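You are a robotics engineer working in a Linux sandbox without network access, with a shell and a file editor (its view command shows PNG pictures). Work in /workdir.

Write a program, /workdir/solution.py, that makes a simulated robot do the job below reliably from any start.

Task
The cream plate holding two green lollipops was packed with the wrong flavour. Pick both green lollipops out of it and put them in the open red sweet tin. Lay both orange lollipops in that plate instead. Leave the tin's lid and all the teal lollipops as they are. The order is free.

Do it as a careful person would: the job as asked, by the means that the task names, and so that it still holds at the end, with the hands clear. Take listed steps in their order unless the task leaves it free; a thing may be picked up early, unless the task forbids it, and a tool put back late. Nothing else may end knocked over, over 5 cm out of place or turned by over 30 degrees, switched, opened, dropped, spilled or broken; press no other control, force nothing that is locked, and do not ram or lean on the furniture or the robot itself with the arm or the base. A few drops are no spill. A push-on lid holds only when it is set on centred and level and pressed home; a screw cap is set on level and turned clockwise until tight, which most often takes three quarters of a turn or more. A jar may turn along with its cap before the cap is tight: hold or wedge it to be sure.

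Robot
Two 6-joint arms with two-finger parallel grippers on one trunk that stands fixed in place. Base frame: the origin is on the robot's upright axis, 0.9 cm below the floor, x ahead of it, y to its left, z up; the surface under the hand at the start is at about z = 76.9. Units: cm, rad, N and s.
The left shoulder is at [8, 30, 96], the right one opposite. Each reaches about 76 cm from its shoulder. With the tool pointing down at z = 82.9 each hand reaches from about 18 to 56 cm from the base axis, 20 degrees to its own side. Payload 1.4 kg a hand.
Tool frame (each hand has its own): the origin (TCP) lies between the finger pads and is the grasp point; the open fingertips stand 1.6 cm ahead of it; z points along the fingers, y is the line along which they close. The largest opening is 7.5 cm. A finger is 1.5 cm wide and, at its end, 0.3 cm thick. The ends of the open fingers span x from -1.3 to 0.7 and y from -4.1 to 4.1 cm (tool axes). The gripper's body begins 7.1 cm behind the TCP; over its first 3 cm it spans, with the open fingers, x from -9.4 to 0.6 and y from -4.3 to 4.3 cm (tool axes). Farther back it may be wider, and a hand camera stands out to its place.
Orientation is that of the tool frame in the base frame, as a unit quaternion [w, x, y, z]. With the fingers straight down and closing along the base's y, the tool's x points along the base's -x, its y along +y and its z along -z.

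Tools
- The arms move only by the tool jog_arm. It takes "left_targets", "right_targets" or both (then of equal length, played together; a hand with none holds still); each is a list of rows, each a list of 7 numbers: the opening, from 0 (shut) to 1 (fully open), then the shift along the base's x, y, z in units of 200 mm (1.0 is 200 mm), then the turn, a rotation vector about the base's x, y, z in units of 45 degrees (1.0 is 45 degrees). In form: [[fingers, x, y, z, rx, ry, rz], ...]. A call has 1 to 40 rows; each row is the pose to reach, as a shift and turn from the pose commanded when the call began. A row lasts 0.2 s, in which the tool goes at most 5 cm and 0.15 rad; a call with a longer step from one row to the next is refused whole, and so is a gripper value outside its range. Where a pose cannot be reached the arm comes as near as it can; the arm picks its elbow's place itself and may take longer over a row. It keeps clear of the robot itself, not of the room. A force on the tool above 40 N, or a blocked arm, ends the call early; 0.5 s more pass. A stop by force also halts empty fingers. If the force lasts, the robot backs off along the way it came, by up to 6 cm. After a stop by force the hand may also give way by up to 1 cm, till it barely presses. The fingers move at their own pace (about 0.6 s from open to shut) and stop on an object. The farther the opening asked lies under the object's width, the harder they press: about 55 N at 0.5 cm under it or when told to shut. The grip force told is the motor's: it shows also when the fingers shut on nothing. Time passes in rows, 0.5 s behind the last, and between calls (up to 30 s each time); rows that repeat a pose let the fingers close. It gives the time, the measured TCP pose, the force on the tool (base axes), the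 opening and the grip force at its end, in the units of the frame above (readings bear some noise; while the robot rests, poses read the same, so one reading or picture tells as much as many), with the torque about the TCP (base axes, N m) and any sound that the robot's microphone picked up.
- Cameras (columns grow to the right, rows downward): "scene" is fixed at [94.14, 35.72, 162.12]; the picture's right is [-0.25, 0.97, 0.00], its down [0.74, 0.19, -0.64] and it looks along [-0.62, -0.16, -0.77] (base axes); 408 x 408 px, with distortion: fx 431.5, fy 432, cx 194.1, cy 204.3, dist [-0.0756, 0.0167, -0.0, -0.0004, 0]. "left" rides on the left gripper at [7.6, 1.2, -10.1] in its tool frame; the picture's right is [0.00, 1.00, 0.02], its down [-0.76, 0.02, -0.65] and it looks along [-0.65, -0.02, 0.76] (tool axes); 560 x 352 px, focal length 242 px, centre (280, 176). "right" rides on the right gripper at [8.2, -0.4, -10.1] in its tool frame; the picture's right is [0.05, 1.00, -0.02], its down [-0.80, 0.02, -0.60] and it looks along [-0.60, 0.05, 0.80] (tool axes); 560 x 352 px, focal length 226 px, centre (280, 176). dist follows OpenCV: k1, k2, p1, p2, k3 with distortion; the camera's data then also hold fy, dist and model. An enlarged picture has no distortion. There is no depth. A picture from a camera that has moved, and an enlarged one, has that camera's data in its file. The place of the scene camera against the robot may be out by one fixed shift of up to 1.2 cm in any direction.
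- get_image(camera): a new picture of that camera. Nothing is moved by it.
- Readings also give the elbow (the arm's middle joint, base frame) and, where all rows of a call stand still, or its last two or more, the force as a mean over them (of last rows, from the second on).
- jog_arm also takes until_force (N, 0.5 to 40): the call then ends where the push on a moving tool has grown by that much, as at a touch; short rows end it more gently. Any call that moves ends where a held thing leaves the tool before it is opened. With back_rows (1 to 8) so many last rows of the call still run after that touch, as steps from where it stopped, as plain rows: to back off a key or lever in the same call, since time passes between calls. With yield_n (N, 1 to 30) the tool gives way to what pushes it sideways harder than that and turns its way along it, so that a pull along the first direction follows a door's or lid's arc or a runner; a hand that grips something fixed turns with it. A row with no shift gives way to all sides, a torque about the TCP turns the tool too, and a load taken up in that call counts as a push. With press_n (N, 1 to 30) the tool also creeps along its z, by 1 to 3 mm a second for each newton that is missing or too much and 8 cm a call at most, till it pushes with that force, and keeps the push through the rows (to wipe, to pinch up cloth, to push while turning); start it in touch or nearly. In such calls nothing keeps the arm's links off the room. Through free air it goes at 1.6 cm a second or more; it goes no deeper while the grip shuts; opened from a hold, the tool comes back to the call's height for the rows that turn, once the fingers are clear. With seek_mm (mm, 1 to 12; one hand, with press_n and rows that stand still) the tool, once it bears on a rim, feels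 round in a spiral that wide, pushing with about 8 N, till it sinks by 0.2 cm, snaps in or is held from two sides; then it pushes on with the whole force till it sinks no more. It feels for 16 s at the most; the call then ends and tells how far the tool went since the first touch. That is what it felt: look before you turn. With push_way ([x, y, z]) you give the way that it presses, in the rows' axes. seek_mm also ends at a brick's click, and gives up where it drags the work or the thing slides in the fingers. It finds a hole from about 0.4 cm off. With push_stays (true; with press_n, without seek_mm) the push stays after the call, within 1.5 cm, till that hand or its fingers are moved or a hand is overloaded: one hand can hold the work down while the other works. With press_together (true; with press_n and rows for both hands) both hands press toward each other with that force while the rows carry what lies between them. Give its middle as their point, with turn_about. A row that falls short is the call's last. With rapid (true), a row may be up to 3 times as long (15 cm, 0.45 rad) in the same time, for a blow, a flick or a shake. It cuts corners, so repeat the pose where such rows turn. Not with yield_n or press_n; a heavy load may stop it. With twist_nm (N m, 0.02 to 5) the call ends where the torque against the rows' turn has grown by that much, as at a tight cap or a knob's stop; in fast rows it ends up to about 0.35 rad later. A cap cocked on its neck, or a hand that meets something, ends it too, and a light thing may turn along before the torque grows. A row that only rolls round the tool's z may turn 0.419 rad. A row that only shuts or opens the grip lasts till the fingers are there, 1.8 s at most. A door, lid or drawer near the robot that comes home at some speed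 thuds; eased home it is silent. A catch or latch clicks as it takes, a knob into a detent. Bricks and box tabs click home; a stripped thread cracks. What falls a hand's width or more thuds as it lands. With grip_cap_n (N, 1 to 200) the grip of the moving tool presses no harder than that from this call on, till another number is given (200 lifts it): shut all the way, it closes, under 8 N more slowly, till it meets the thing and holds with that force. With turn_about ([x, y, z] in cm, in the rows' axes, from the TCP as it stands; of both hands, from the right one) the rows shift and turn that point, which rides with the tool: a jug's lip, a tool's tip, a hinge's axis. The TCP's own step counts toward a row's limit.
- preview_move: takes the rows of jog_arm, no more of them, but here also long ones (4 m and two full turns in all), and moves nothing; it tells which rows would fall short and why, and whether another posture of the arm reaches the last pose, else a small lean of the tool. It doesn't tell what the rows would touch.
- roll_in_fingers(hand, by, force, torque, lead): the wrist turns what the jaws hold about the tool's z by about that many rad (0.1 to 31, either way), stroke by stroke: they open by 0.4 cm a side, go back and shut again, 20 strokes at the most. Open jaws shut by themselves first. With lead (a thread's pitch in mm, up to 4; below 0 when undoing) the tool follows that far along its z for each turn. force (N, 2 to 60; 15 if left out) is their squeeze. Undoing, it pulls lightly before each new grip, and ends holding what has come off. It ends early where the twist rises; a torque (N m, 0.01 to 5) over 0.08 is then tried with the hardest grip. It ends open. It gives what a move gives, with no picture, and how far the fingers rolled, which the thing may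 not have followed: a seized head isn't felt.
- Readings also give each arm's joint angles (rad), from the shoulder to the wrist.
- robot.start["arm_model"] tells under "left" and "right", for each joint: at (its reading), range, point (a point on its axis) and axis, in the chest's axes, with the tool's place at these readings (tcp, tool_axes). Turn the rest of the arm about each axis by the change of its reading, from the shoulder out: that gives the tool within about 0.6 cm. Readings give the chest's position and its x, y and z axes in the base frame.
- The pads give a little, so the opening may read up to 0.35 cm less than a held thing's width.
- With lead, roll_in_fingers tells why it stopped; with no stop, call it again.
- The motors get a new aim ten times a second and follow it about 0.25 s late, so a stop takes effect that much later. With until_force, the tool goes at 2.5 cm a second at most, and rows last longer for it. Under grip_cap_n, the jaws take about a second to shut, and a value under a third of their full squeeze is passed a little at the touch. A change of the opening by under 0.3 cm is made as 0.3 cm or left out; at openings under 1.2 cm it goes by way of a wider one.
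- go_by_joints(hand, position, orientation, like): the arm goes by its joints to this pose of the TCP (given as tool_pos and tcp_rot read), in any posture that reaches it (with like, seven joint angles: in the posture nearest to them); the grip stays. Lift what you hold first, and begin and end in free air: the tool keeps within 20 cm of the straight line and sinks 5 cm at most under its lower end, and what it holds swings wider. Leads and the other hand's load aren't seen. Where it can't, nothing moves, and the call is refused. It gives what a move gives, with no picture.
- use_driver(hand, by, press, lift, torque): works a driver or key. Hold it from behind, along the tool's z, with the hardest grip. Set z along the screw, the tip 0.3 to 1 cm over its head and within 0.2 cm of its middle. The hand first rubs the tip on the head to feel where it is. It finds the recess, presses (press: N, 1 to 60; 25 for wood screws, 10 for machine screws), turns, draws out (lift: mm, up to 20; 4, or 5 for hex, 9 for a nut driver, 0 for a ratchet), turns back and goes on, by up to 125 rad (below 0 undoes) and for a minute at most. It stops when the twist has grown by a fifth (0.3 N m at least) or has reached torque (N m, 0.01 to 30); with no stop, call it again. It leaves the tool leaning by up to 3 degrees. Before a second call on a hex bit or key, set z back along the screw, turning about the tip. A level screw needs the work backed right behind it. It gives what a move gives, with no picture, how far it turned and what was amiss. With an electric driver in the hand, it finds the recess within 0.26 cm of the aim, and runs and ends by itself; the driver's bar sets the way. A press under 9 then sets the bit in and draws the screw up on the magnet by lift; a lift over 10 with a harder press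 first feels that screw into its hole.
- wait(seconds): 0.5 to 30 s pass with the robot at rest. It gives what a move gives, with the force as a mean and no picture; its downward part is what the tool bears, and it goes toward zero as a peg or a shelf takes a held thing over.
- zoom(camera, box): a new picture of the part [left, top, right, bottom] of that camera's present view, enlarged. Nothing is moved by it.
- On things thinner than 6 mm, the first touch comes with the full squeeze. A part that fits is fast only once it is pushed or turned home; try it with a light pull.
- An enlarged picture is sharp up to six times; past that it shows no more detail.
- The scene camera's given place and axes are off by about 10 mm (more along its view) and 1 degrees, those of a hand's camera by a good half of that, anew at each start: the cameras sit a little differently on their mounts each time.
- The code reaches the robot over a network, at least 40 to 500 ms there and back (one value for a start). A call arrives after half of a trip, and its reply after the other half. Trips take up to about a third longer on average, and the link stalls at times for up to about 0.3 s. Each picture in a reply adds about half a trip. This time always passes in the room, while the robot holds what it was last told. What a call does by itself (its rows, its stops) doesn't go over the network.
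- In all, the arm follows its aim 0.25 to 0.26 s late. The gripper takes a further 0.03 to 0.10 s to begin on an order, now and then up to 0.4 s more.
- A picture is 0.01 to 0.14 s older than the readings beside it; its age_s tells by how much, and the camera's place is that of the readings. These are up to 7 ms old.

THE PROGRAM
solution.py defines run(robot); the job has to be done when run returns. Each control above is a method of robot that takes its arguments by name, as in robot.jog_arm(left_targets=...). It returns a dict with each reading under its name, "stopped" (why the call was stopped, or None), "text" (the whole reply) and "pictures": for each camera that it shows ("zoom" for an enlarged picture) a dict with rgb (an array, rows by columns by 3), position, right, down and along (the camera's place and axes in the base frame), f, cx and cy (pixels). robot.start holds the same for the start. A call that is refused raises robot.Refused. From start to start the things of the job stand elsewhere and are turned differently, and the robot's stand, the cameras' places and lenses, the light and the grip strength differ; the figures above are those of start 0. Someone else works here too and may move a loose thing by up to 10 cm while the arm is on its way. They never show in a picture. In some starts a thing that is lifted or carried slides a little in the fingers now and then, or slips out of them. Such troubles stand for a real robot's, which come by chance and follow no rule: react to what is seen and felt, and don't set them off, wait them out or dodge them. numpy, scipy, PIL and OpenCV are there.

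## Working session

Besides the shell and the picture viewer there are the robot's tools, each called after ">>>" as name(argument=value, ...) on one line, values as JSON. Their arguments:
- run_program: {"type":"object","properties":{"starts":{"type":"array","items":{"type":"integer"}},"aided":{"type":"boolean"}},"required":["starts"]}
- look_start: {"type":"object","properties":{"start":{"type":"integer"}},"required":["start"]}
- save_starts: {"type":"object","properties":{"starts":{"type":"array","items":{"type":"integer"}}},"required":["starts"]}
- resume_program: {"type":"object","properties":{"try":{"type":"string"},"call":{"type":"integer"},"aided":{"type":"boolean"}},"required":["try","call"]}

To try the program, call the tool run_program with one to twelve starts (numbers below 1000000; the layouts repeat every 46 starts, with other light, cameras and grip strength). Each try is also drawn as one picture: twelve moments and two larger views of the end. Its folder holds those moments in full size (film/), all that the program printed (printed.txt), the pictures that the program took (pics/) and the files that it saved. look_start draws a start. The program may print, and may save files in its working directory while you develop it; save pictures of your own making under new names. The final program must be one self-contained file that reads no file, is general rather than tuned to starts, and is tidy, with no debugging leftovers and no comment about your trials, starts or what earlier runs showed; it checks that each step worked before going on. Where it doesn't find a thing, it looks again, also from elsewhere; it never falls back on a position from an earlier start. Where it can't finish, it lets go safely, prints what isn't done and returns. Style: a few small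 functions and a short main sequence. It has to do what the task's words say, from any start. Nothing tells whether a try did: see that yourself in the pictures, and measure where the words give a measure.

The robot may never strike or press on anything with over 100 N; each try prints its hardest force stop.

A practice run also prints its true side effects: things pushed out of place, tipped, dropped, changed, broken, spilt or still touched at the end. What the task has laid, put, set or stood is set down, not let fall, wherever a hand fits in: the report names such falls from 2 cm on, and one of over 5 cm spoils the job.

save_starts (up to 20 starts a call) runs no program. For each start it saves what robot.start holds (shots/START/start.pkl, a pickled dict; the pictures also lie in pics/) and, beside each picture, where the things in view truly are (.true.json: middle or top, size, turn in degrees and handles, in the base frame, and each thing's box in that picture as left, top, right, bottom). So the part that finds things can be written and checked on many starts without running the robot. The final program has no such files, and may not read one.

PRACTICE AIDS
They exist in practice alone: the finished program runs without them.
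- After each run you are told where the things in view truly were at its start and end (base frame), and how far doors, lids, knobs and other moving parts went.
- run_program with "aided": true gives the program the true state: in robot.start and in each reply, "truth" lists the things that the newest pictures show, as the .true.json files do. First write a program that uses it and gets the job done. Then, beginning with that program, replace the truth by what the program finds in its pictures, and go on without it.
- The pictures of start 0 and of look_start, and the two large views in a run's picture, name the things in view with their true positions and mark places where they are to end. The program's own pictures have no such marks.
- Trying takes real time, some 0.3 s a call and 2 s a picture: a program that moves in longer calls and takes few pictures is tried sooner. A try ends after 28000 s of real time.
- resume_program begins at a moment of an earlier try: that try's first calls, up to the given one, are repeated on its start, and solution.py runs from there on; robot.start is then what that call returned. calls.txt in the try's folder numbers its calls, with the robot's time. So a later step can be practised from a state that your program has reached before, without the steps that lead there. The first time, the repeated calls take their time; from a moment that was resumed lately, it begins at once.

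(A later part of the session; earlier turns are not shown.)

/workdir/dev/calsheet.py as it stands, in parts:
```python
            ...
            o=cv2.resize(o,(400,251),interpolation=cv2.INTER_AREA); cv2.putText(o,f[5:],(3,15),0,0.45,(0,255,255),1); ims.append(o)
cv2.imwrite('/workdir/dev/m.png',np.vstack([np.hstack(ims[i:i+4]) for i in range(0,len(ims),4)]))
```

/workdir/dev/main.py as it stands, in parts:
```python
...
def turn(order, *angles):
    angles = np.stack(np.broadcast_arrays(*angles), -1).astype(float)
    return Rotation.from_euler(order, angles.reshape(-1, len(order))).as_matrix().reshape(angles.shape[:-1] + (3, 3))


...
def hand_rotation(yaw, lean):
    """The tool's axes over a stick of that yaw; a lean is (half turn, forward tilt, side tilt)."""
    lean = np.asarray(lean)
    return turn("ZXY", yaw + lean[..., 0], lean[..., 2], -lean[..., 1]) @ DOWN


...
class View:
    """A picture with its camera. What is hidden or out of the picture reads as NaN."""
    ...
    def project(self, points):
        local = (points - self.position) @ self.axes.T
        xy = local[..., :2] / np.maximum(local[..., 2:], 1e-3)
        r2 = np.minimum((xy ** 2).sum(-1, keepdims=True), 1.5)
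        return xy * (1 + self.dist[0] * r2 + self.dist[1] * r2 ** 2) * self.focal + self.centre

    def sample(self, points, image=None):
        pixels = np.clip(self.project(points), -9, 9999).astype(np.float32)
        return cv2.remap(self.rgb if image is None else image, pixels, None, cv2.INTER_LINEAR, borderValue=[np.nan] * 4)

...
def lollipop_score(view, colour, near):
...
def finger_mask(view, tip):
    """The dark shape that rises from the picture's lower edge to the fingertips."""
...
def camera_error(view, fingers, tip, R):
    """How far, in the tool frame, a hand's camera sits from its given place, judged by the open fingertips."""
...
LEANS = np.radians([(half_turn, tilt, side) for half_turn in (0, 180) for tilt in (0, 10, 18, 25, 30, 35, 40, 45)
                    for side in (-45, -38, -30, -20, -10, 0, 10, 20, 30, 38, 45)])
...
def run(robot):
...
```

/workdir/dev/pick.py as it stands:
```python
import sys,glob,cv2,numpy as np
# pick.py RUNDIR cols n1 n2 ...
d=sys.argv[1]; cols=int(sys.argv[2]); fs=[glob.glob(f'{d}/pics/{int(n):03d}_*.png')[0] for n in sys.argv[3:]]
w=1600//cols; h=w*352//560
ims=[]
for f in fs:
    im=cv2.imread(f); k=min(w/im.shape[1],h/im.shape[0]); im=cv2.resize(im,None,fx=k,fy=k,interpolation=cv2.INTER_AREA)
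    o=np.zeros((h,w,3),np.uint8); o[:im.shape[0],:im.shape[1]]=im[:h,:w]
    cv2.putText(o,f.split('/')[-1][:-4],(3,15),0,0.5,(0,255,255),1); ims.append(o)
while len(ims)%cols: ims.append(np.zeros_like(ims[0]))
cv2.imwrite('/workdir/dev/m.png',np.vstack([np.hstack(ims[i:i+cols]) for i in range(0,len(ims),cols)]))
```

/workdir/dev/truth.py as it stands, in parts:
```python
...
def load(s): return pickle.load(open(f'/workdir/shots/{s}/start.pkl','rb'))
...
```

```bash
cd /workdir; for s in 6 30 7 19 22; do echo == $s; grep -h "  scene\|  aim\|  again\|in tin" runs/012_start$s/log.txt | cut -c1-220; done
```

```text
== 6
   97   scene tin [-0.56 -0.08 -0.4 ] q 1.37
   97   aim [ 0.05  0.44 -0.59] q 1.07
  100   again [ 0.    0.29 -0.2 ] q 1.19
  100   over yaw 190 lean [180.  10.   0.] cost 0.0 | true-head [ 0.19 -0.23 -0.24] yaw -173.0 tilt 1 in tin [ 2.53 -0.04 11.5 ]
  109   down [ 0.36 -0.17  0.52] 0.18 3.5/0.0/2.2 2.5/0.1/2.3 1.5/0.1/2.1 1.0/0.1/1.4 0.7/0.1/1.7 0.6/0.2/4.6 0.5/0.4/5.6 | true-head [ 0.28 -0.15 -0.22] yaw -173.0 tilt 1 in tin [3.03 0.36 4.6 ]
  190   scene tin [-0.53 -0.1  -0.4 ] q 1.34
  190   aim None q 0.92
  244   scene plate [-0.25 -0.17 -0.22] q 1.40
  291   scene tin [-0.55 -0.09 -0.43] q 1.34
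  291   aim None q 0.88
  344   scene plate [-0.26 -0.16 -0.24] q 1.54
  389   scene tin [-0.51 -0.08 -0.41] q 1.33
  389   aim None q 0.94
  442   scene tin [-0.53 -0.08 -0.35] q 1.31
  442   aim [ 0.09  0.73 -0.26] q 1.24
  445   again [-0.09  0.16 -0.03] q 1.30
  445   over yaw 190 lean [180.  18.   0.] cost 0.0 | true-head [ 0.34 -0.3  -0.25] yaw -174.0 tilt 1 in tin [ 2.94 -0.28 11.7 ]
  453   down [ 0.15 -0.07  0.31] 0.18 2.5/0.1/1.0 1.5/0.1/2.7 1.0/0.1/1.4 0.5/0.0/1.3 0.5/0.1/3.0 0.4/0.1/3.2 0.3/0.2/5.1 | true-head [ 0.4  -0.19 -0.23] yaw -173.0 tilt 2 in tin [2.93 0.16 5.4 ]
== 30
  331   scene tin [-0.1   0.16 -0.07] q 1.31
  331   aim [-0.67 -0.72 -2.81] q 1.29
  334   scene tin [-0.15  0.08 -0.16] q 1.33
  334   aim [ 0.02 -0.37  0.11] q 1.30
  337   again [ 0.04 -0.03  0.2 ] q 1.43
  337   over yaw 180 lean [180.  18.   0.] cost 0.7 | true-head [ 0.15  0.42 -0.34] yaw -176.0 tilt 8 in tin [ 1.94  0.15 10.3 ]
  352   down [ 0.58 -0.08  0.31] 0.14 1.7/0.1/3.2 1.0/0.0/1.4 0.7/0.0/1.7 0.5/0.1/2.1 0.4/0.2/2.9 0.4/0.4/4.1 0.3/0.6/4.9 | true-head [ 0.22  0.46 -0.29] yaw -176.0 tilt 12 in tin [2.74 0.05 4.7 ]
  434   scene plate [-0.1   0.01 -0.21] q 1.79
  514   scene tin [-0.19  0.2  -0.15] q 1.24
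  514   aim [-0.44  0.44  0.09] q 1.28
  518   again [ 0.14 -0.01  0.14] q 1.37
  518   over yaw 160 lean [180.  10.  30.] cost 2.4 | true-head [-0.2  -0.07 -0.72] yaw 158.0 tilt 15 in tin [ 1.19 -0.51 10.2 ]
  529   down [0.33 0.19 0.63] 0.14 3.8/0.3/1.1 2.5/0.1/0.6 2.1/0.1/0.8 1.1/0.1/1.9 0.8/0.1/2.1 0.8/0.1/2.9 0.6/0.3/4.7 | true-head [-0.07  0.04 -0.75] yaw 159.0 tilt 15 in tin [1.91 0.13 5.3 ]
  568   scene plate [-0.09 -0.01 -0.18] q 1.78
== 7
  149   scene tin [-0.02  0.01 -0.09] q 1.29
  149   aim [0.51 1.38 0.33] q 1.35
  152   scene tin [-0.01  0.   -0.03] q 1.31
  152   aim [-0.29  0.31 -0.19] q 1.41
  154   again [-0.22 -0.43  0.21] q 1.46
  154   over yaw 170 lean [180.  25.  30.] cost 3.3 | true-head [ 0.17 -1.52 -1.72] yaw 165.0 tilt 19 in tin [ 2.58  0.14 11.2 ]
  167   down [0.17 0.15 0.27] 0.16 0.8/0.3/0.0 0.7/0.2/1.1 0.6/0.2/2.7 0.5/0.2/2.7 0.5/0.3/2.4 0.4/0.2/3.2 0.3/0.2/2.8 | true-head [ 0.32 -1.35 -1.65] yaw 163.0 tilt 12 in tin [2.76 0.37 4.7 ]
  206   scene tin [-0.07  0.09 -0.07] q 1.24
  206   aim None q 0.94
  261   scene plate [-0.22 -0.05 -0.22] q 1.34
  321   scene tin [-0.07  0.09 -0.08] q 1.24
  321   aim [ 0.25 -3.11 -1.4 ] q 1.03
  323   scene tin [-0.03  0.   -0.14] q 1.21
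  323   aim [ 0.07 -0.11 -0.01] q 1.09
  326   again [-0.39  0.19 -0.04] q 1.20
  326   over yaw 170 lean [180.  10.  20.] cost 0.2 | true-head [-0.37  0.49 -0.37] yaw 170.0 tilt 5 in tin [ 2.52 -0.77  9.9 ]
  335   down [0.15 0.1  0.52] 0.16 2.0/0.1/-1.2 1.6/0.2/1.5 0.8/0.1/0.8 0.6/0.0/1.9 0.6/0.0/2.4 0.6/0.1/3.9 0.5/0.1/4.9 | true-head [-0.44  0.34 -0.2 ] yaw 169.0 tilt 3 in tin [ 2.21 -0.61  5.4 ]
  370   scene plate [-0.16 -0.08 -0.3 ] q 1.51
== 19
  105   scene tin [-0.19 -0.07 -0.01] q 1.18
  105   aim [ 0.63  0.14 -0.35] q 1.21
  108   again [-0.27 -0.1  -0.02] q 1.24
  108   over yaw 150 lean [180.  10.   0.] cost 0.0 | true-head [-0.32 -0.12 -0.42] yaw 153.0 tilt 3 in tin [ 2.12 -0.88 11.7 ]
  116   down [0.07 0.03 0.17] 0.16 3.6/0.2/1.9 2.7/0.2/1.7 1.7/0.1/2.5 1.1/0.1/0.6 0.6/0.2/0.6 0.4/0.1/1.3 0.2/0.1/1.9 | true-head [-0.23 -0.05 -0.27] yaw 153.0 tilt 3 in tin [ 2.02 -0.68  4.9 ]
  216   scene plate [ 0.12 -0.26  0.22] q 1.53
  264   scene tin [ 0.01 -0.07  0.04] q 1.19
  264   aim [0.32 0.04 0.24] q 1.19
  267   again [-0.17  0.06  0.02] q 1.25
  267   over yaw 150 lean [180.  10.   0.] cost 0.0 | true-head [-0.26 -0.27 -0.38] yaw 152.0 tilt 2 in tin [ 1.9  -1.01 11.8 ]
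  273   down [ 0.1  -0.07  0.3 ] 0.16 4.7/0.2/1.5 3.5/0.1/2.1 2.8/0.1/1.7 1.7/0.1/2.3 1.2/0.2/1.2 0.8/0.1/2.4 0.3/0.1/1.2 | true-head [-0.2  -0.09 -0.25] yaw 153.0 tilt 1 in tin [ 2.12 -0.68  5.9 ]
  306   scene plate [ 0.11 -0.19  0.22] q 1.54
== 22
  140   scene tin [-0.28  0.21 -0.06] q 1.17
  140   aim [ 0.91  0.5  -0.17] q 1.51
  144   again [-0.21  0.   -0.09] q 1.56
  144   over yaw 150 lean [180.  18.  10.] cost 0.1 | true-head [ 0.51 -0.91 -0.6 ] yaw 150.0 tilt 2 in tin [ 3.16 -0.88 11.8 ]
  155   down [0.06 0.01 0.69] 0.16 5.7/0.1/1.7 4.6/0.1/1.8 3.7/0.0/2.2 3.0/0.1/3.8 2.1/0.3/1.3 0.7/0.2/2.5 0.6/0.1/5.1 | true-head [ 0.44 -0.8  -0.35] yaw 150.0 tilt 26 in tin [ 2.76 -0.58  5.2 ]
  272   scene tin [-0.3   0.2  -0.15] q 1.13
  272   aim [0.73 0.08 0.29] q 1.35
  276   again [-0.12 -0.16 -0.18] q 1.40
  276   over yaw 150 lean [180.   0.  10.] cost 0.0 | true-head [-0.12 -0.29 -0.64] yaw 151.0 tilt 6 in tin [ 2.38 -0.24 12.  ]
  287   down [ 0.02 -0.01  0.31] 0.16 4.0/0.1/2.8 3.0/0.1/2.9 1.9/0.1/1.8 1.5/0.1/1.8 0.9/0.0/1.1 0.5/0.0/1.5 0.3/0.0/2.9 | true-head [-0.09 -0.23 -0.5 ] yaw 151.0 tilt 5 in tin [ 2.08 -0.44  5.6 ]
  333   scene plate [ 0.03 -0.28  0.35] q 1.40
  392   scene plate [ 0.16 -0.26  0.2 ] q 1.52
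```

```bash
cd /workdir; cat > dev/fits.py <<'E'
import sys,pickle,cv2,numpy as np
# fits.py 'cond' run...
L=[]
for d in sys.argv[2:]:
    for t,n,q,j,sh in pickle.load(open(d+'/fits.pkl','rb')):
        hand=sh[:2]==(352,560)
        if eval(sys.argv[1]):
            im=cv2.imdecode(j,1); cv2.putText(im,d.split('start')[-1],(235,160),0,0.45,(0,255,255),1); L.append(im)
L=L[:36]; print(len(L))
while len(L)%6: L.append(np.zeros_like(L[0]))
cv2.imwrite('/workdir/dev/m.png',np.vstack([np.hstack(L[i:i+6]) for i in range(0,len(L),6)]))
E
python3 dev/fits.py "n=='tin' and hand" runs/012_start{6,9,7,22,19}
```

```text
26
```

View /workdir/dev/m.png

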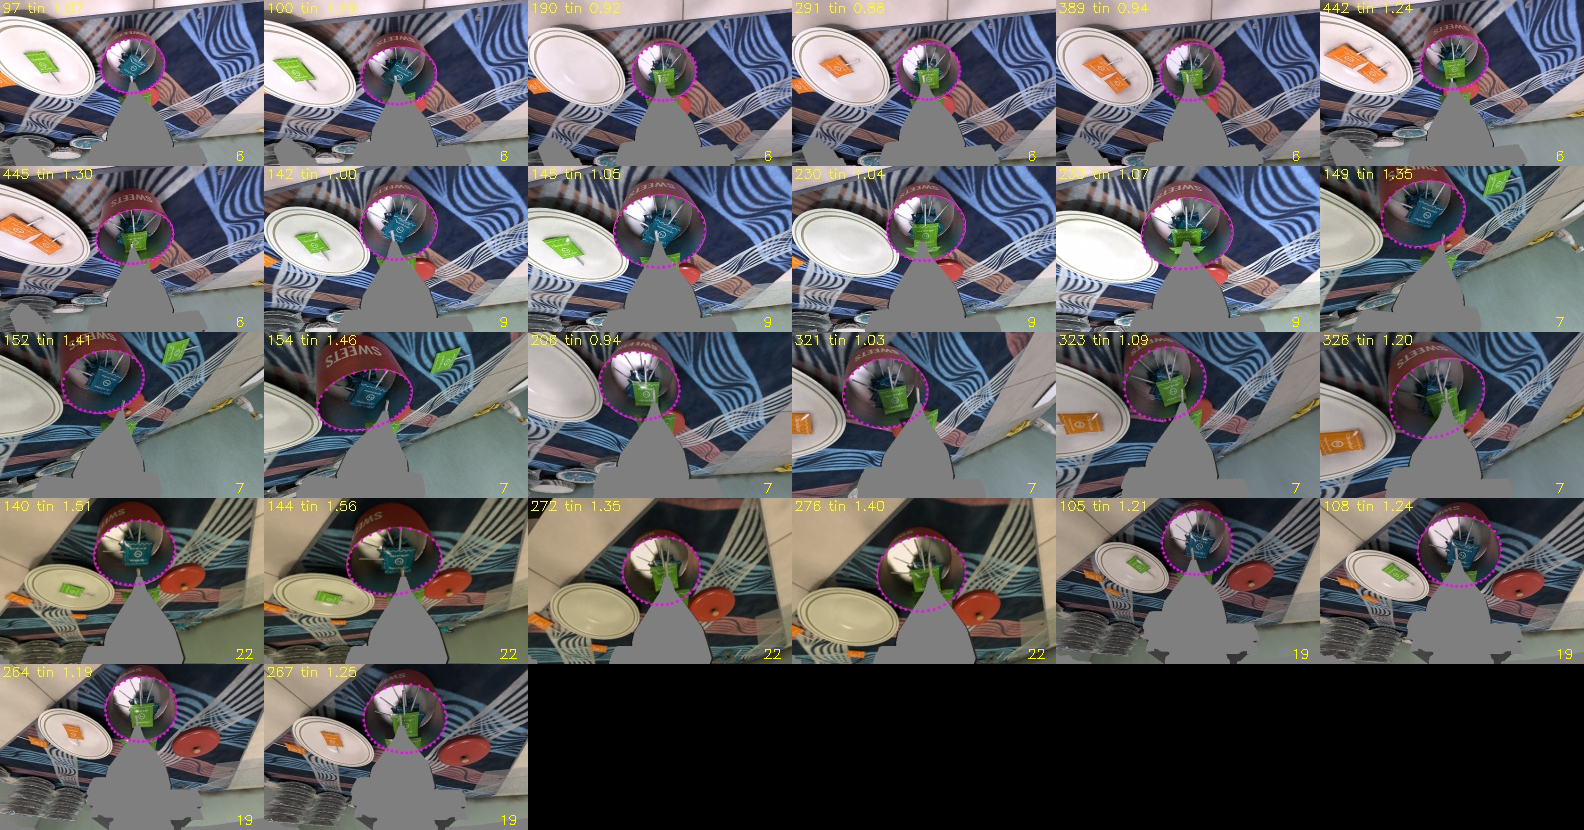

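```bash
cd /workdir; python3 -c "
import json; T=json.load(open('shots/0/pics/000_scene.true.json')); print([t for t in T['things'] if t['name']=='lollipop'][0]); print(T.keys())"
grep -h "lifted\|over \|down" runs/012_*/log.txt | sed 's/\[[^]]*\] 0\.[0-9]* [0-9].*|/|/' | awk '{print}' | grep -o "^ *[0-9]* *[a-z]*\|lean \[[^]]*\]\|true-head.*tilt [0-9]*" | tr '\n' ' ' | sed 's/  */ /g; s/ \([0-9]*\) lifted/\n\1 L/g; s/true-head//g; s/yaw [-0-9.]*//g' | cut -c1-200
```

```text
{'name': 'lollipop', 'centre': [53.9, 19.6, 77.9], 'size': [10.7, 5.6, 0.8], 'yaw': -86.0, 'tilt': 3, 'foot_top_z': [77.2, 78.6], 'box': [141, 297, 193, 327]}
dict_keys(['time_s', 'things'])

49 L  [-0.03 0.36 -0.93]  tilt 3 58 over lean [ 0. 18. -10.]  [-0.4 0.31 -0.23]  tilt 3 68 down  [-0.49 0.41 -0.14]  tilt 2
98 L  [-0.12 0.05 -0.23]  tilt 2 108 over lean [180. 10. 0.]  [-0.32 -0.12 -0.42]  tilt 3 116 down  [-0.23 -0.05 -0.27]  tilt 3
142 L  [-0.49 0.11 -0.71]  tilt 3 148 over lean [ 0. 18. 0.]  [ 0.14 -0.01 -0.56]  tilt 1 157 down  [ 0.15 -0. -0.41]  tilt 0
185 L  [ 0.04 1.15 -3.96]  tilt 0
211 L  [-0.3 -0.31 -0.61]  tilt 5 219 over lean [ 0. 18. 20.]  [-0.41 -0.32 -0.85]  tilt 3 229 down  [-0.35 -0.09 -0.9 ]  tilt 2
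259 L  [ 0.05 0.65 -0.28]  tilt 3 267 over lean [180. 10. 0.]  [-0.26 -0.27 -0.38]  tilt 2 273 down  [-0.2 -0.09 -0.25]  tilt 1
300 L  [ 0.42 1.39 -0.9 ]  tilt 1 309 over lean [180. 10. -10.]  [-0.21 0.56 -0.47]  tilt 5 318 down  [-0.09 0.6 -0.22]  tilt 8
61 L  [-0.27 0.15 -0.29]  tilt 12 72 over lean [ 0. 10. -10.]  [ 0.4 1.46 -1.05]  tilt 14 84 down  [ 0.3 1.58 -1.03]  tilt 5
134 L  [-0.21 0.99 -1.24]  tilt 1 144 over lean [180. 18. 10.]  [ 0.51 -0.91 -0.6 ]  tilt 2 155 down  [ 0.44 -0.8 -0.35]  tilt 26
198 L  [-0.58 0.17 -0.51]  tilt 2 207 over lean [ 0. 10. -10.]  [-0.04 1.15 -1.11]  tilt 2 218 down  [-0.07 1.21 -1.11]  tilt 2
265 L  [ 0.29 1.65 -1.35]  tilt 3 276 over lean [180. 0. 10.]  [-0.12 -0.29 -0.64]  tilt 6 287 down  [-0.09 -0.23 -0.5 ]  tilt 5
329 L  [-0.09 1.11 -1.01]  tilt 3 336 over lean [ 0. 18. 0.]  [-0.36 0.4 -0.77]  tilt 3 347 down  [-0.33 0.55 -0.65]  tilt 1
387 L  [-0.42 -0.95 -0.82]  tilt 2 395 over lean [180. 35. 0.]  [-0.2 -1.29 -1.19]  tilt 0 406 down  [-0.21 -1.1 -1.23]  tilt 14
64 L  [-0.77 -1.61 -2.64]  tilt 5 76 over lean [ 0. 30. 10.]  [-0.73 0.14 -1.18]  tilt 14 92 down  [-0.02 -0.04 -0.81]  tilt 4
154 L  [-0.42 -0.35 -1.3 ]  tilt 4 163 over lean [ 0. 40. -10.]  [ 0.18 -1.86 -1.69]  tilt 12 174 down  [ 0.34 -1.69 -1.16]  tilt 35
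219 L  [-0.93 -1.44 -1.86]  tilt 15 228 over lean [ 0. 30. 20.]  [ 0.36 -0.72 -0.87]  tilt 8 244 down  [ 0.53 -0.87 -0.82]  tilt 8
279 L  [ 0.49 0.16 -3.08]  tilt 0
322 L  [ 0.09 0.11 -0.07]  tilt 2 337 over lean [180. 18. 0.]  [ 0.15 0.42 -0.34]  tilt 8 352 down  [ 0.22 0.46 -0.29]  tilt 12
389 L  [ 0.91 0.25 -2.78]  tilt 2
428 L  [-1.33 -0.42 -2.8 ]  tilt 6 437 over lean [ 0. 30. 20.]  [-1.03 -1.19 -2.73]  tilt 11 445 down  [-0.48 -0.91 -2.99]  tilt 5
506 L  [-0.09 0.73 -0.9 ]  tilt 5 518 over lean [180. 10. 30.]  [-0.2 -0.07 -0.72]  tilt 15 529 down  [-0.07 0.04 -0.75]  tilt 15
562 L  [ 0.2 -1.12 -0.83]  tilt 3 571 over lean [ 0. 0. -30.]  [-0.05 -0.92 -2.17]  tilt 9 578 down  [ 0.23 -0.96 -1.83]  tilt 4
43 L  [-0.44 0.8 -0.47]  tilt 4 50 over lean [ 0. 18. -20.]  [-0.77 -0.69 -0.06]  tilt 3 59 down  [-0.75 -0.66 -0.01]  tilt 1
90 L  [ 0.09 -0.47 -0.1 ]  tilt 1 100 over lean [180. 10. 0.]  [ 0.19 -0.23 -0.24]  tilt 1 109 down  [ 0.28 -0.15 -0.22]  tilt 1
138 L  [-0.33 0.73 -0.64]  tilt 3 146 over lean [ 0. 18. -20.]  [-0.68 -0.68 -0.25]  tilt 2 154 down  [-0.63 -0.63 -0.29]  tilt 2
183 L  [ 0.03 -0.63 -0.05]  tilt 0 197 over lean [180. 0. 0.]  [ 0.03 -0.67 0.04]  tilt 1 206 down  [-0. -0.6 0.03]  tilt 1
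235 L  [-0.21 0.08 -0.5 ]  tilt 0 247 over lean [180. 0. -10.]  [ 0.15 -0.91 -0.1 ]  tilt 6 256 down  [ 0.11 -0.95 0. ]  tilt 10
284 L  [ 0.05 -0.68 -0.01]  tilt 1 299 over lean [180. 0. 0.]  [ 0.06 -0.73 -0.05]  tilt 2 308 down  [ 0.06 -0.67 -0.01]  tilt 1
335 L  [ 0. -0.38 -0.34]  tilt 3 346 over lean [180. 0. 0.]  [-0.1 -0.99 -0.23]  tilt 4 354 down  [-0.05 -1. -0.12]  tilt 14
383 L  [ 0.08 -0.6 -0.09]  tilt 1 396 over lean [180. 0. 0.]  [-0.03 -0.5 -0.02]  tilt 2 404 down  [ 0.1 -0.49 -0.04]  tilt 1
433 L  [ 0.16 -0.62 -0.03]  tilt 2 445 over lean [180. 18. 0.]  [ 0.34 -0.3 -0.25]  tilt 1 453 down  [ 0.4 -0.19 -0.23]  tilt 2
42 L  [-0.06 0.79 -1.44]  tilt 3 51 over lean [ 0. 30. -20.]  [-0.11 -0.59 -1.03]  tilt 4 60 down  [-0.14 -0.57 -0.87]  tilt 1
91 L  [-0.85 -0.62 -0.61]  tilt 2 102 over lean [ 0. 10. 10.]  [-0.02 -0.7 -0.16]  tilt 3 111 down  [ 0.05 -0.76 -0.06]  tilt 6
144 L  [-0.22 -0.28 -0.72]  tilt 7 154 over lean [180. 25. 30.]  [ 0.17 -1.52 -1.72]  tilt 19 167 down  [ 0.32 -1.35 -1.65]  tilt 12
198 L  [-0.14 -0.1 -0.4 ]  tilt 4 214 over lean [180. 10. 0.]  [-0.21 -0.12 -0.31]  tilt 2 223 down  [-0.2 -0.12 -0.2 ]  tilt 1
254 L  [-0.31 -0.05 -1.41]  tilt 4 264 over lean [180. 0. -30.]  [ 0.34 -0.71 -0.78]  tilt 1 272 down  [ 0.22 -0.78 -0.65]  tilt 14
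312 L  [-0.35 -0.22 -1.02]  tilt 3 326 over lean [180. 10. 20.]  [-0.37 0.49 -0.37]  tilt 5 335 down  [-0.44 0.34 -0.2 ]  tilt 3
362 L  [-0.24 -0.74 -0.25]  tilt 3 373 over lean [0. 0. 0.]  [ 0.24 -0.47 -0.25]  tilt 4 378 down  [ 0.12 -0.34 -0.29]  tilt 1
45 L  [-0.76 0.12 -0.02]  tilt 12 51 over lean [ 0. 10. 10.]  [-0.97 0.39 0.29]  tilt 10 59 down  [-0.88 0.42 0.29]  tilt 10
89 L  [-0.84 0.9 0.3 ]  tilt 1 100 over lean [ 0. 0. 10.]  [ 0.83 0.97 -0.09]  tilt 6 108 down  [ 0.91 0.82 -0.09]  tilt 3
139 L  [ 0.32 0.67 -0.72]  tilt 2 145 over lean [180. 10. 0.]  [ 0.03 -0.11 -0.08]  tilt 0 153 down  [ 0.08 -0.1 -0.03]  tilt 1
180 L  [-0.72 0.22 0.3 ]  tilt 18 190 over lean [ 0. 18. 0.]  [0.59 0.97 0.65]  tilt 21 197 down  [0.68 0.94 0.65]  tilt 21
226 L  [ 0.41 0.74 -0.68]  tilt 2 233 over lean [180. 10. 0.]  [-0.17 -0.1 -2.79]  tilt 39 239 down  [ 0.76 -0.25 -1.63]  tilt 16
261 L  [0.17 0.36 0.07]  tilt 0 271 over lean [180. 0. 0.]  [-0.33 0.91 -0.17]  tilt 7 278 down  [-0.32 0.88 -0.06]  tilt 4
305 L  [-0.56 0.35 -2.45]  tilt 0
328 L  [-0.65 0.67 -0.07]  tilt 3 340 over lean [ 0. 0. -10.]  [0.34 1.3 0.43]  tilt 9 349 down  [0.31 1.18 0.64]  tilt 17 
```

```bash
cd /workdir; grep -n "get_image" runs/012_start9/calls.txt | awk '{print $2}' | tr '\n' ' '; ls runs/012_start9/pics/*left.png | sed 's/.*\///' | tr '\n' ' '
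```

```text
5.6 7.1 15.8 17.2 20.9 29.3 32.1 44.7 51.0 58.7 68.0 76.5 78.9 89.2 100.3 108.0 117.7 124.7 126.8 138.8 142.6 143.0 145.0 145.2 152.9 159.7 166.6 168.9 180.4 189.9 196.9 207.0 213.6 215.2 226.5 230.3 230.8 232.8 233.0 239.2 245.8 250.7 252.9 261.5 268.6 271.3 278.6 288.4 294.6 296.3 305.0 310.6 316.9 318.6 328.1 337.9 340.3 348.9 360.0 000_left.png 005_left.png 007_left.png 132_left.png 134_left.png 148_left.png 153_left.png 156_left.png 157_left.png 169_left.png 229_left.png 231_left.png 245_left.png 250_left.png 253_left.png 254_left.png 263_left.png 
```

```bash
cd /workdir; for s in 19 30 9; do grep -B7 -A2 "MISS" runs/012_start$s/log.txt | grep -v WORLD | cut -c1-190; echo; done; python3 dev/pick.py runs/012_start9 3 148 153 156 245 253 263
```

```text
  166 plan green [35.99 17.54 77.38  1.16] ('left', 104, 'tin') [180.  10.   0.] cost 0.1
  173   seen far [-0.09 -0.27 -0.93] [-3.  0. -2.]
  174   seen close [-0.05 -0.11  0.15] [ 0.  0. -2.]
  184   shut [ 0.12 -0.89 -0.11] F 6.1 2.8/0.1/1.1 1.9/0.2/1.5 1.5/0.1/2.7 0.9/0.0/2.4 0.4/0.1/1.4 -0.0/0.1/4.2 -0.1/0.0/5.1
  185 STOPPED ['stopped in row 3 (left hand): the held thing left the tool; the commanded pose is now the measured one']
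  185   lifted 0.0 | true-head [ 0.04  1.15 -3.96] yaw 65.0 tilt 0
  185 MISS 1
  186 STOPPED ['stopped in row 1 (left hand): the held thing left the tool; the commanded pose is now the measured one']

  244   down [ 0.25  0.18 -0.86] 0.14 0.8/0.1/3.9 0.2/0.1/3.7 -0.3/0.0/2.8 -0.7/0.0/4.2 -0.8/0.2/4.8 -0.9/0.3/5.6 -0.9/0.3/9.0 | true-head [ 0.53 -0.87 -0.82] yaw 32.0 tilt 8
  254 plan green [ 51.89 -11.71  78.63   0.59] ('left', 96, 'tin') [180.   0.  30.] cost 6.2
  267   seen far [-0.72 -1.31 -1.1 ] [-2. -2. -0.]
  269   seen close [-0.19 -0.94 -0.73] [ 0. -1. -1.]
  278   shut [-0.04 -0.12  1.21] F 1.2 4.1/0.1/0.9 2.9/0.1/1.1 2.1/0.2/1.2 1.6/0.3/4.3
  279   lifted 0.0 | true-head [ 0.49  0.16 -3.08] yaw 34.0 tilt 0
  279 MISS 1
  289 plan green [52.47 12.48 78.61  1.13] ('left', 115, 'tin') [180.  18.   0.] cost 1.3
--
  352   down [ 0.58 -0.08  0.31] 0.14 1.7/0.1/3.2 1.0/0.0/1.4 0.7/0.0/1.7 0.5/0.1/2.1 0.4/0.2/2.9 0.4/0.4/4.1 0.3/0.6/4.9 | true-head [ 0.22  0.46 -0.29] yaw -176.0 tilt 12 in tin [2.74 0.05
  361 plan green [ 51.27 -12.78  75.97   0.59] ('left', 96, 'tin') [180.   0.  30.] cost 4.8
  373   seen far [-0.36 -1.04  0.57] [-4.  0. -2.]
  375   seen close [-0.01 -0.41 -0.01] [ 1.  0. -2.]
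  387   shut [ 0.09 -0.58  0.54] F 3.2 3.6/0.2/2.1 2.2/0.1/0.2 1.6/0.1/2.4 1.1/0.1/1.8 0.6/0.0/1.9 0.3/0.0/2.9 0.3/0.0/5.3
  389   lifted 0.0 | true-head [ 0.91  0.25 -2.78] yaw 25.0 tilt 2
  389 MISS 1
  399 plan orange [ 69.29 -23.1   75.96   5.98] ('right', 72, 'plate') [ 0. 40. 10.] cost 7.2

  278   down [0.04 0.05 0.46] 0.16 4.1/0.2/1.9 3.0/0.1/0.4 2.0/0.0/1.1 1.1/0.1/0.8 0.6/0.0/1.1 0.6/0.0/3.2 0.5/0.1/4.9 | true-head [-0.32  0.88 -0.06] yaw -41.0 tilt 4
  288 plan orange [ 51.28 -22.71  76.97   4.98] ('right', 6, 'plate') [ 0.  0. 10.] cost 1.0
  294   seen far [-2.5  -0.27 -1.52] [-7. -2. -5.]
  296   seen close [ 0.64 -0.24  0.39] [-1. -2. -5.]
  304   shut [-0.01  0.14  0.72] F 5.7 3.7/0.0/0.3 3.0/0.3/1.5 2.0/0.1/1.7 1.0/0.0/2.4 0.8/0.1/4.7 0.8/0.1/6.3
  305   lifted 0.0 | true-head [-0.56  0.35 -2.45] yaw -77.0 tilt 0
  305 MISS 1
  306 STOPPED ['stopped in row 1 (right hand): the held thing left the tool; the commanded pose is now the measured one']
```

View /workdir/dev/m.png

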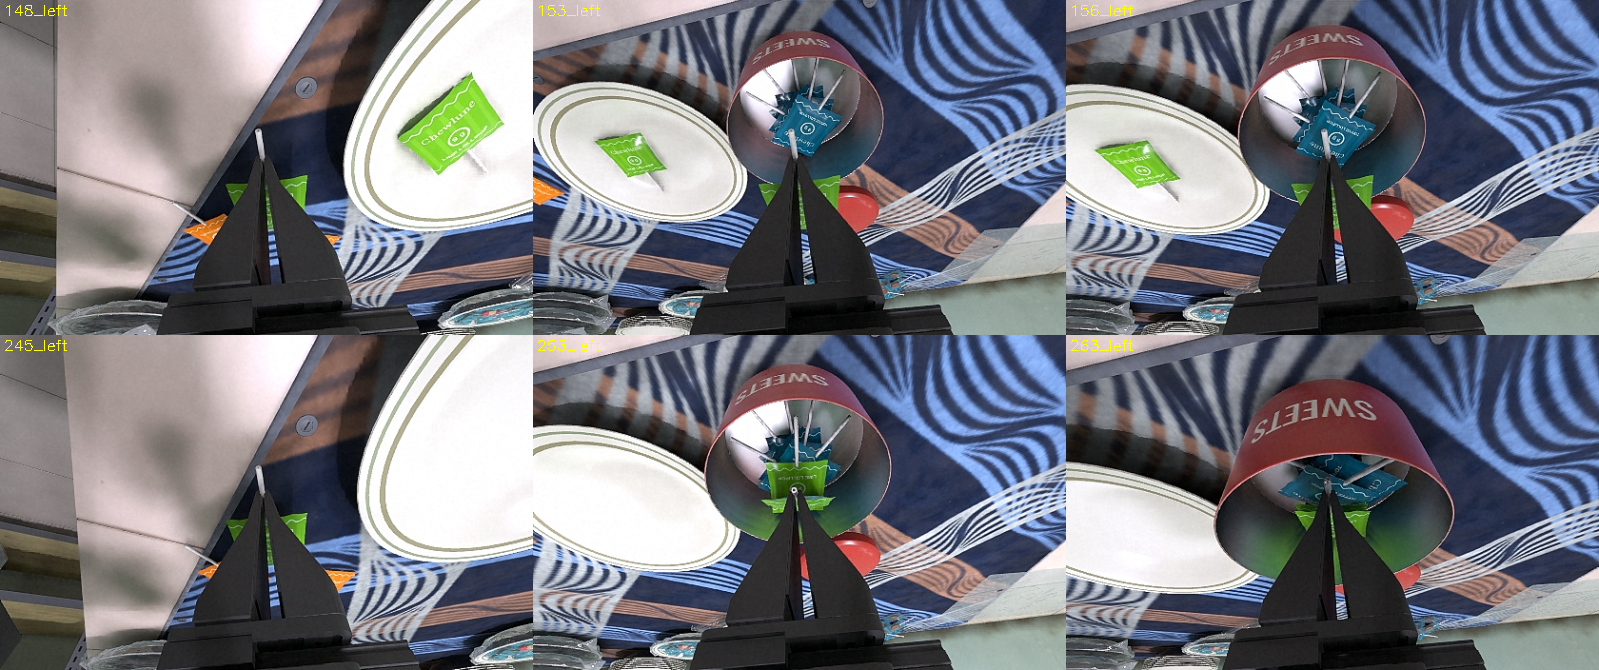

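```bash
cd /workdir; cat > dev/replay.py <<'E'
"""Rebuilds hand views of a run: yields (name, t, hand, view, tip, R, logline)"""
import sys,glob,json,re,cv2,numpy as np
sys.path.insert(0,'/workdir/dev'); import main as M, truth, dbg
from scipy.spatial.transform import Rotation as Ro
dbg.say=lambda *a:None; dbg.fit=lambda *a:None
def pic(f):
    p=json.load(open(f[:-3]+'json')); p['rgb']=cv2.imread(f)[...,::-1]; return p
def views(d):
    s=int(d.split('start')[-1]); st=truth.load(s); out=[]
    calls=[l.split() for l in open(d+'/calls.txt')]
    times=[float(c[1]) for c in calls if len(c)>3 and c[3] in('get_image','zoom')]
    fs=sorted(glob.glob(d+'/pics/*.png'),key=lambda f:int(f.split('/')[-1].split('_')[0])); fs=[f for f in fs if not f.split('/')[-1].startswith('000_')]
    assert len(fs)==len(times),(len(fs),len(times))
    for hand in('left','right'):
        v0=M.View(st['pictures'][hand]); R0=Ro.from_quat(np.roll(st[hand+'_tcp_rot'],-1)).as_matrix(); tip0=st[hand+'_tool_pos']+R0@M.TIP
        mine=[(f,t) for f,t in zip(fs,times) if f.endswith(hand+'.png')]
        def pose(v):
            Q=Ro.from_matrix(v.axes.T@v0.axes).as_matrix(); return v.position+Q@(tip0-v0.position),Q@R0
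        v=M.View(pic(mine[0][0])); shut=cv2.dilate(M.finger_mask(v,pose(v)[0]).astype(np.uint8),np.ones((7,7)))>0
        v=M.View(pic(mine[1][0])); tip,R=pose(v); err=M.camera_error(v,M.finger_mask(v,tip),tip,R)
        for f,t in mine[2:]:
            p=pic(f); tip,R=pose(M.View(p)); out.append((f,t,hand,M.View(p,R@err,shut),tip,R))
    return sorted(out,key=lambda o:o[1])
def held(d):
    V=views(d); lean=colour=None; used=set()
    for l in open(d+'/log.txt'):
        w=l.split()
        if w[1]=='plan': colour=w[2]; lean=M.LEANS[int(re.search(r"', (\d+), '",l).group(1))]
        if w[1] in('lifted','over','down','aim','again') and 'lifted 0.0 ' not in l:
            c=[o for o in V if abs(o[1]-float(w[0]))<1.3 and o[0] not in used]
            if c:
                o=c[0]; used.add(o[0]); m=re.search(r'tilt (\d+)',l)
                yield w[1],colour,lean,int(m.group(1)) if m else None,o
E
cat > dev/t14.py <<'E'
from replay import *
def hang(view,tip,R,colour,lean):
    at,droop,roll=(v.ravel() for v in np.meshgrid(np.arange(1.6,4.2,0.15),np.radians(np.arange(-20,71,5)),np.radians(np.arange(-30,31,10))))
    level=R@M.hand_rotation(0,lean).T; Rs=level@M.turn('YX',-droop,roll)
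    poses=np.column_stack([tip+0.3*level[:,2]-at[:,None]*Rs[:,:,0],Ro.from_matrix(Rs).as_euler('ZYX')])
    sc=M.lollipop_score(view,colour,tip)(poses); i=sc.argmax(); lv=np.abs(droop)<0.2
    return sc[i],at[i],np.degrees(droop[i]),np.degrees(roll[i]),sc[lv].max()
for d in sys.argv[1:]:
    line=''
    for kind,colour,lean,tilt,(f,t,hand,view,tip,R) in held(d):
        if lean[0]==0: continue
        if kind=='lifted': line+='\n%s %s %s'%(d[-2:],f.split('/')[-1][:3],np.degrees(lean[1:]).round())
        if kind!='over': line+=' | %s %.2f %.1f %2.0f %3.0f'%((kind[:2],)+hang(view,tip,R,colour,lean)[:4])+('' if tilt is None else ' T%d'%tilt)
    print(line,end='')
E
cd dev; python3 t14.py ../runs/012_start*
```

```text
19 104 [10.  0.] | li 0.32 2.0 10   0 T2 | ai 0.34 2.2  0   0 | ag 0.35 2.2  0   0 | do 0.32 1.9 15 -10 T3
19 276 [10.  0.] | li 0.31 1.9 15 -10 T3 | ai 0.36 2.9 70  30 | ag 0.39 3.2 70   0 | do 0.38 1.6 20   0 T1
19 320 [ 10. -10.] | li 0.30 2.2  0  10 T1 | do 0.23 2.5 -5 -10 T8
22 112 [18. 10.] | li 0.36 2.3  5 -10 T1 | ag 0.35 2.2  0   0 | do 0.27 2.8  0 -20 T26
22 217 [ 0. 10.] | li 0.39 1.8  0   0 T3 | ai 0.37 3.5 70  30 | ag 0.45 3.1 70  20 | do 0.37 2.3  5 -10 T5
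22 312 [35.  0.] | li 0.39 1.6 10   0 T2 | do 0.30 1.8 20 -30 T14
30 267 [10.  0.] | li 0.31 1.9 -10 -10 T2 | ai 0.35 2.2  5 -10 | ai 0.33 2.2  5 -10 | ag 0.33 2.2  5 -10 | do 0.29 2.0 -10   0 T12
30 412 [ 0. 38.] | li 0.32 1.9 -10  10 T5 | ag 0.43 1.6 70  10 | do 0.29 1.9 -15  10 T15
t6 093 [10.  0.] | li 0.32 2.6  0   0 T1 | ai 0.31 2.0  5   0 | ag 0.31 2.6  0   0 | do 0.31 2.6  0   0 T1
t6 191 [0. 0.] | li 0.29 2.6 10   0 T0 | ai 0.31 1.8 20  30 | do 0.30 2.8  5   0 T1
t6 241 [  0. -10.] | li 0.31 2.3 -20 -20 T0 | do 0.27 2.3  5  10 T10
t6 289 [0. 0.] | li 0.29 2.3 -5  10 T1 | ai 0.31 1.6 20  20 | do 0.30 2.5 -10   0 T1
t6 337 [0. 0.] | li 0.35 1.8 10   0 T3 | do 0.34 2.2 20 -10 T14
t6 383 [0. 0.] | li 0.30 2.8  5   0 T1 | ai 0.32 2.2 10   0 | do 0.32 2.5 -5   0 T1
t6 427 [18.  0.] | li 0.33 2.5 -5   0 T2 | ai 0.40 4.0 60  20 | ag 0.39 4.0 70   0 | do 0.32 2.2 15   0 T2
t7 141 [18. 20.] | li 0.35 2.2  0 -10 T7 | ai 0.36 1.8  5 -10 | ai 0.36 1.8  5 -10 | ag 0.35 2.2  0 -10 | do 0.23 2.9  5 -10 T12
t7 198 [10.  0.] | li 0.39 1.9 10   0 T4 | ai 0.39 1.8 10   0 | do 0.39 1.9 10   0 T1
t7 246 [  0. -30.] | li 0.27 2.2 -10 -10 T4 | do 0.22 2.9 15  20 T14
t7 302 [10. 20.] | li 0.39 2.2  0   0 T3 | ai 0.40 2.0  0   0 | ai 0.39 2.0  0   0 | ag 0.39 2.5 70  10 | do 0.34 1.6  5 -10 T3
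t9 148 [10.  0.] | li 0.39 2.0 -15   0 T2 | ai 0.38 2.3 -5   0 | ag 0.39 2.3 -5   0 | do 0.38 2.3 -5   0 T1
t9 245 [10.  0.] | li 0.37 2.3 -5   0 T2 | ai 0.36 1.6 65  20 | ag 0.53 3.7 70   0 | do 0.38 1.9 25 -10 T16
t9 288 [0. 0.] | li 0.33 2.5  0   0 T0 | do 0.25 2.6  0 -10 T4
```

```bash
cd /workdir/dev; cat > t15.py <<'E'
from replay import *
L=[]
for d in sys.argv[1:]:
    for kind,colour,lean,tilt,(f,t,hand,view,tip,R) in held(d):
        if lean[0]==0 or colour!='green' or kind not in('lifted','aim','again'): continue
        im=cv2.imread(f); u=view.project(tip).astype(int); c=cv2.resize(cv2.copyMakeBorder(im,80,80,80,80,0)[u[1]+80-55:u[1]+80+65,u[0]+80-53:u[0]+80+53],None,fx=1.5,fy=1.5,interpolation=cv2.INTER_CUBIC)
        cv2.putText(c,'%s %s %d'%(d.split('start')[-1],kind[:2],round(np.degrees(lean[1]))),(2,12),0,0.45,(0,255,255),1); L.append(c)
L=L[:50]
while len(L)%10: L.append(np.zeros_like(L[0]))
cv2.imwrite('m.png',np.vstack([np.hstack(L[i:i+10]) for i in range(0,len(L),10)]))
E
python3 t15.py ../runs/012_start*
```

```text
(no output)
```

View /workdir/dev/m.png

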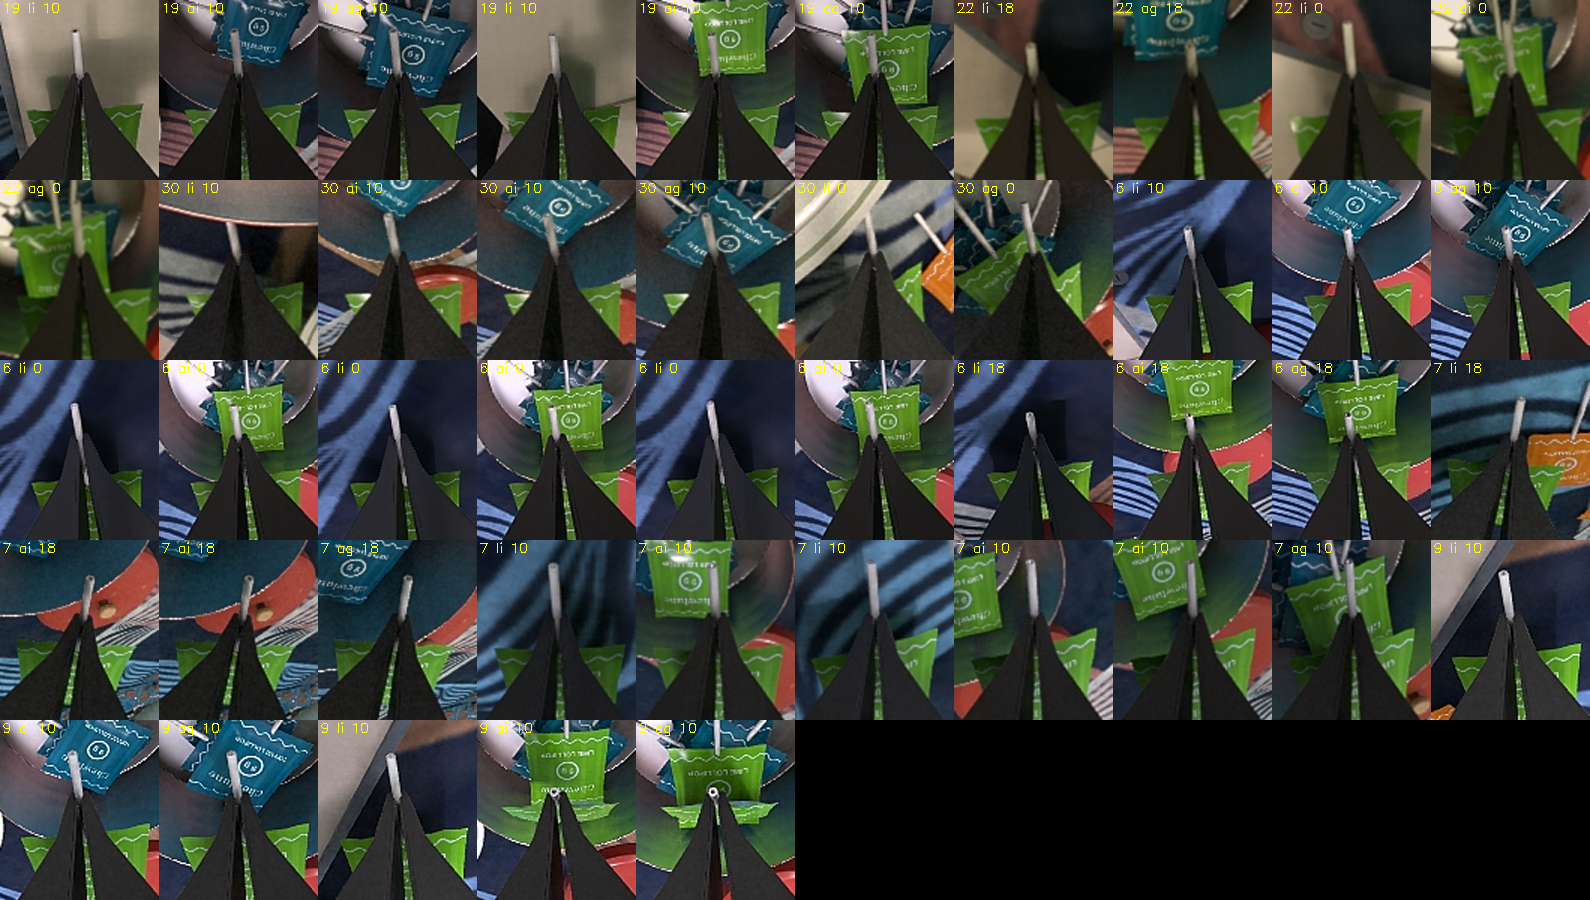

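```bash
cd /workdir/dev; cat > t14.py <<'E'
from replay import *
def stick_out(view,tip,R,lean):
    stick,_,up=(R@M.hand_rotation(0,lean).T).T
    steps=np.arange(0.3,3.8,0.1)
    points=tip+0.3*up+steps[:,None,None]*stick+np.linspace(-0.7,0.7,21)[:,None]*R[:,1]
    light=np.log(view.sample(points).min(-1)+0.08)
    ridge=np.nan_to_num(np.tanh((light[:,5:-5]-np.maximum(light[:,:-10],light[:,10:]))/0.2)-0.2)
    c=np.cumsum(ridge,0).max(1)
    return steps[c.argmax()],c.max()
for d in sys.argv[1:]:
    line=''
    for kind,colour,lean,tilt,(f,t,hand,view,tip,R) in held(d):
        if lean[0]==0 or colour!='green': continue
        if kind=='lifted': line+='\n%s %s %s'%(d[-2:],f.split('/')[-1][:3],np.degrees(lean[1:]).round())
        if kind!='over': line+=' | %s %.1f (%.0f)'%((kind[:2],)+stick_out(view,tip,R,lean))+('' if tilt is None else ' T%d'%tilt)
    print(line,end='')
E
python3 t14.py ../runs/012_start* ../runs/011_start{14,34}
```

```text
19 104 [10.  0.] | li 2.7 (13) T2 | ai 2.9 (14) | ag 3.6 (17) | do 2.8 (13) T3
19 276 [10.  0.] | li 2.6 (11) T3 | ai 3.4 (15) | ag 2.8 (13) | do 3.1 (13) T1
22 112 [18. 10.] | li 3.7 (14) T1 | ag 2.8 (11) | do 0.3 (0) T26
22 217 [ 0. 10.] | li 3.4 (16) T3 | ai 2.8 (13) | ag 3.7 (22) | do 2.7 (14) T5
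30 267 [10.  0.] | li 2.3 (10) T2 | ai 2.9 (14) | ai 2.8 (10) | ag 2.7 (12) | do 1.8 (1) T12
30 412 [ 0. 38.] | li 2.8 (12) T5 | ag 2.8 (15) | do 1.2 (2) T15
t6 093 [10.  0.] | li 2.5 (10) T1 | ai 2.7 (10) | ag 2.3 (9) | do 2.3 (9) T1
t6 191 [0. 0.] | li 2.3 (11) T0 | ai 2.4 (11) | do 2.3 (11) T1
t6 289 [0. 0.] | li 2.2 (10) T1 | ai 2.5 (12) | do 2.9 (11) T1
t6 383 [0. 0.] | li 2.4 (12) T1 | ai 2.5 (12) | do 2.9 (14) T1
t6 427 [18.  0.] | li 2.6 (10) T2 | ai 3.3 (9) | ag 2.7 (9) | do 1.8 (3) T2
t7 141 [18. 20.] | li 3.4 (16) T7 | ai 3.3 (15) | ai 3.3 (15) | ag 3.3 (16) | do 0.3 (0) T12
t7 198 [10.  0.] | li 3.1 (16) T4 | ai 3.2 (16) | do 3.2 (16) T1
t7 302 [10. 20.] | li 3.2 (16) T3 | ai 3.3 (18) | ai 3.4 (18) | ag 3.3 (15) | do 3.2 (17) T3
t9 148 [10.  0.] | li 2.8 (13) T2 | ai 2.8 (14) | ag 2.8 (12) | do 2.9 (14) T1
t9 245 [10.  0.] | li 2.9 (13) T2 | ai 2.1 (1) | ag 3.7 (7) | do 1.8 (5) T16
14 048 [ 18. -10.] | li 1.9 (0) T4 | ai 3.5 (12) | ag 2.9 (12) | do 1.5 (0) T4
14 101 [18. 10.] | li 2.1 (4) T4 | ai 2.1 (5) | ag 2.5 (9) | do 0.3 (0) T9
34 101 [0. 0.] | li 2.5 (13) T6 | ai 2.6 (13) | ag 2.6 (12) | do 2.6 (9) T8
34 200 [0. 0.] | li 2.1 (10) T8 | ai 1.9 (8) | ag 1.9 (8) | do 1.9 (8) T7
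```

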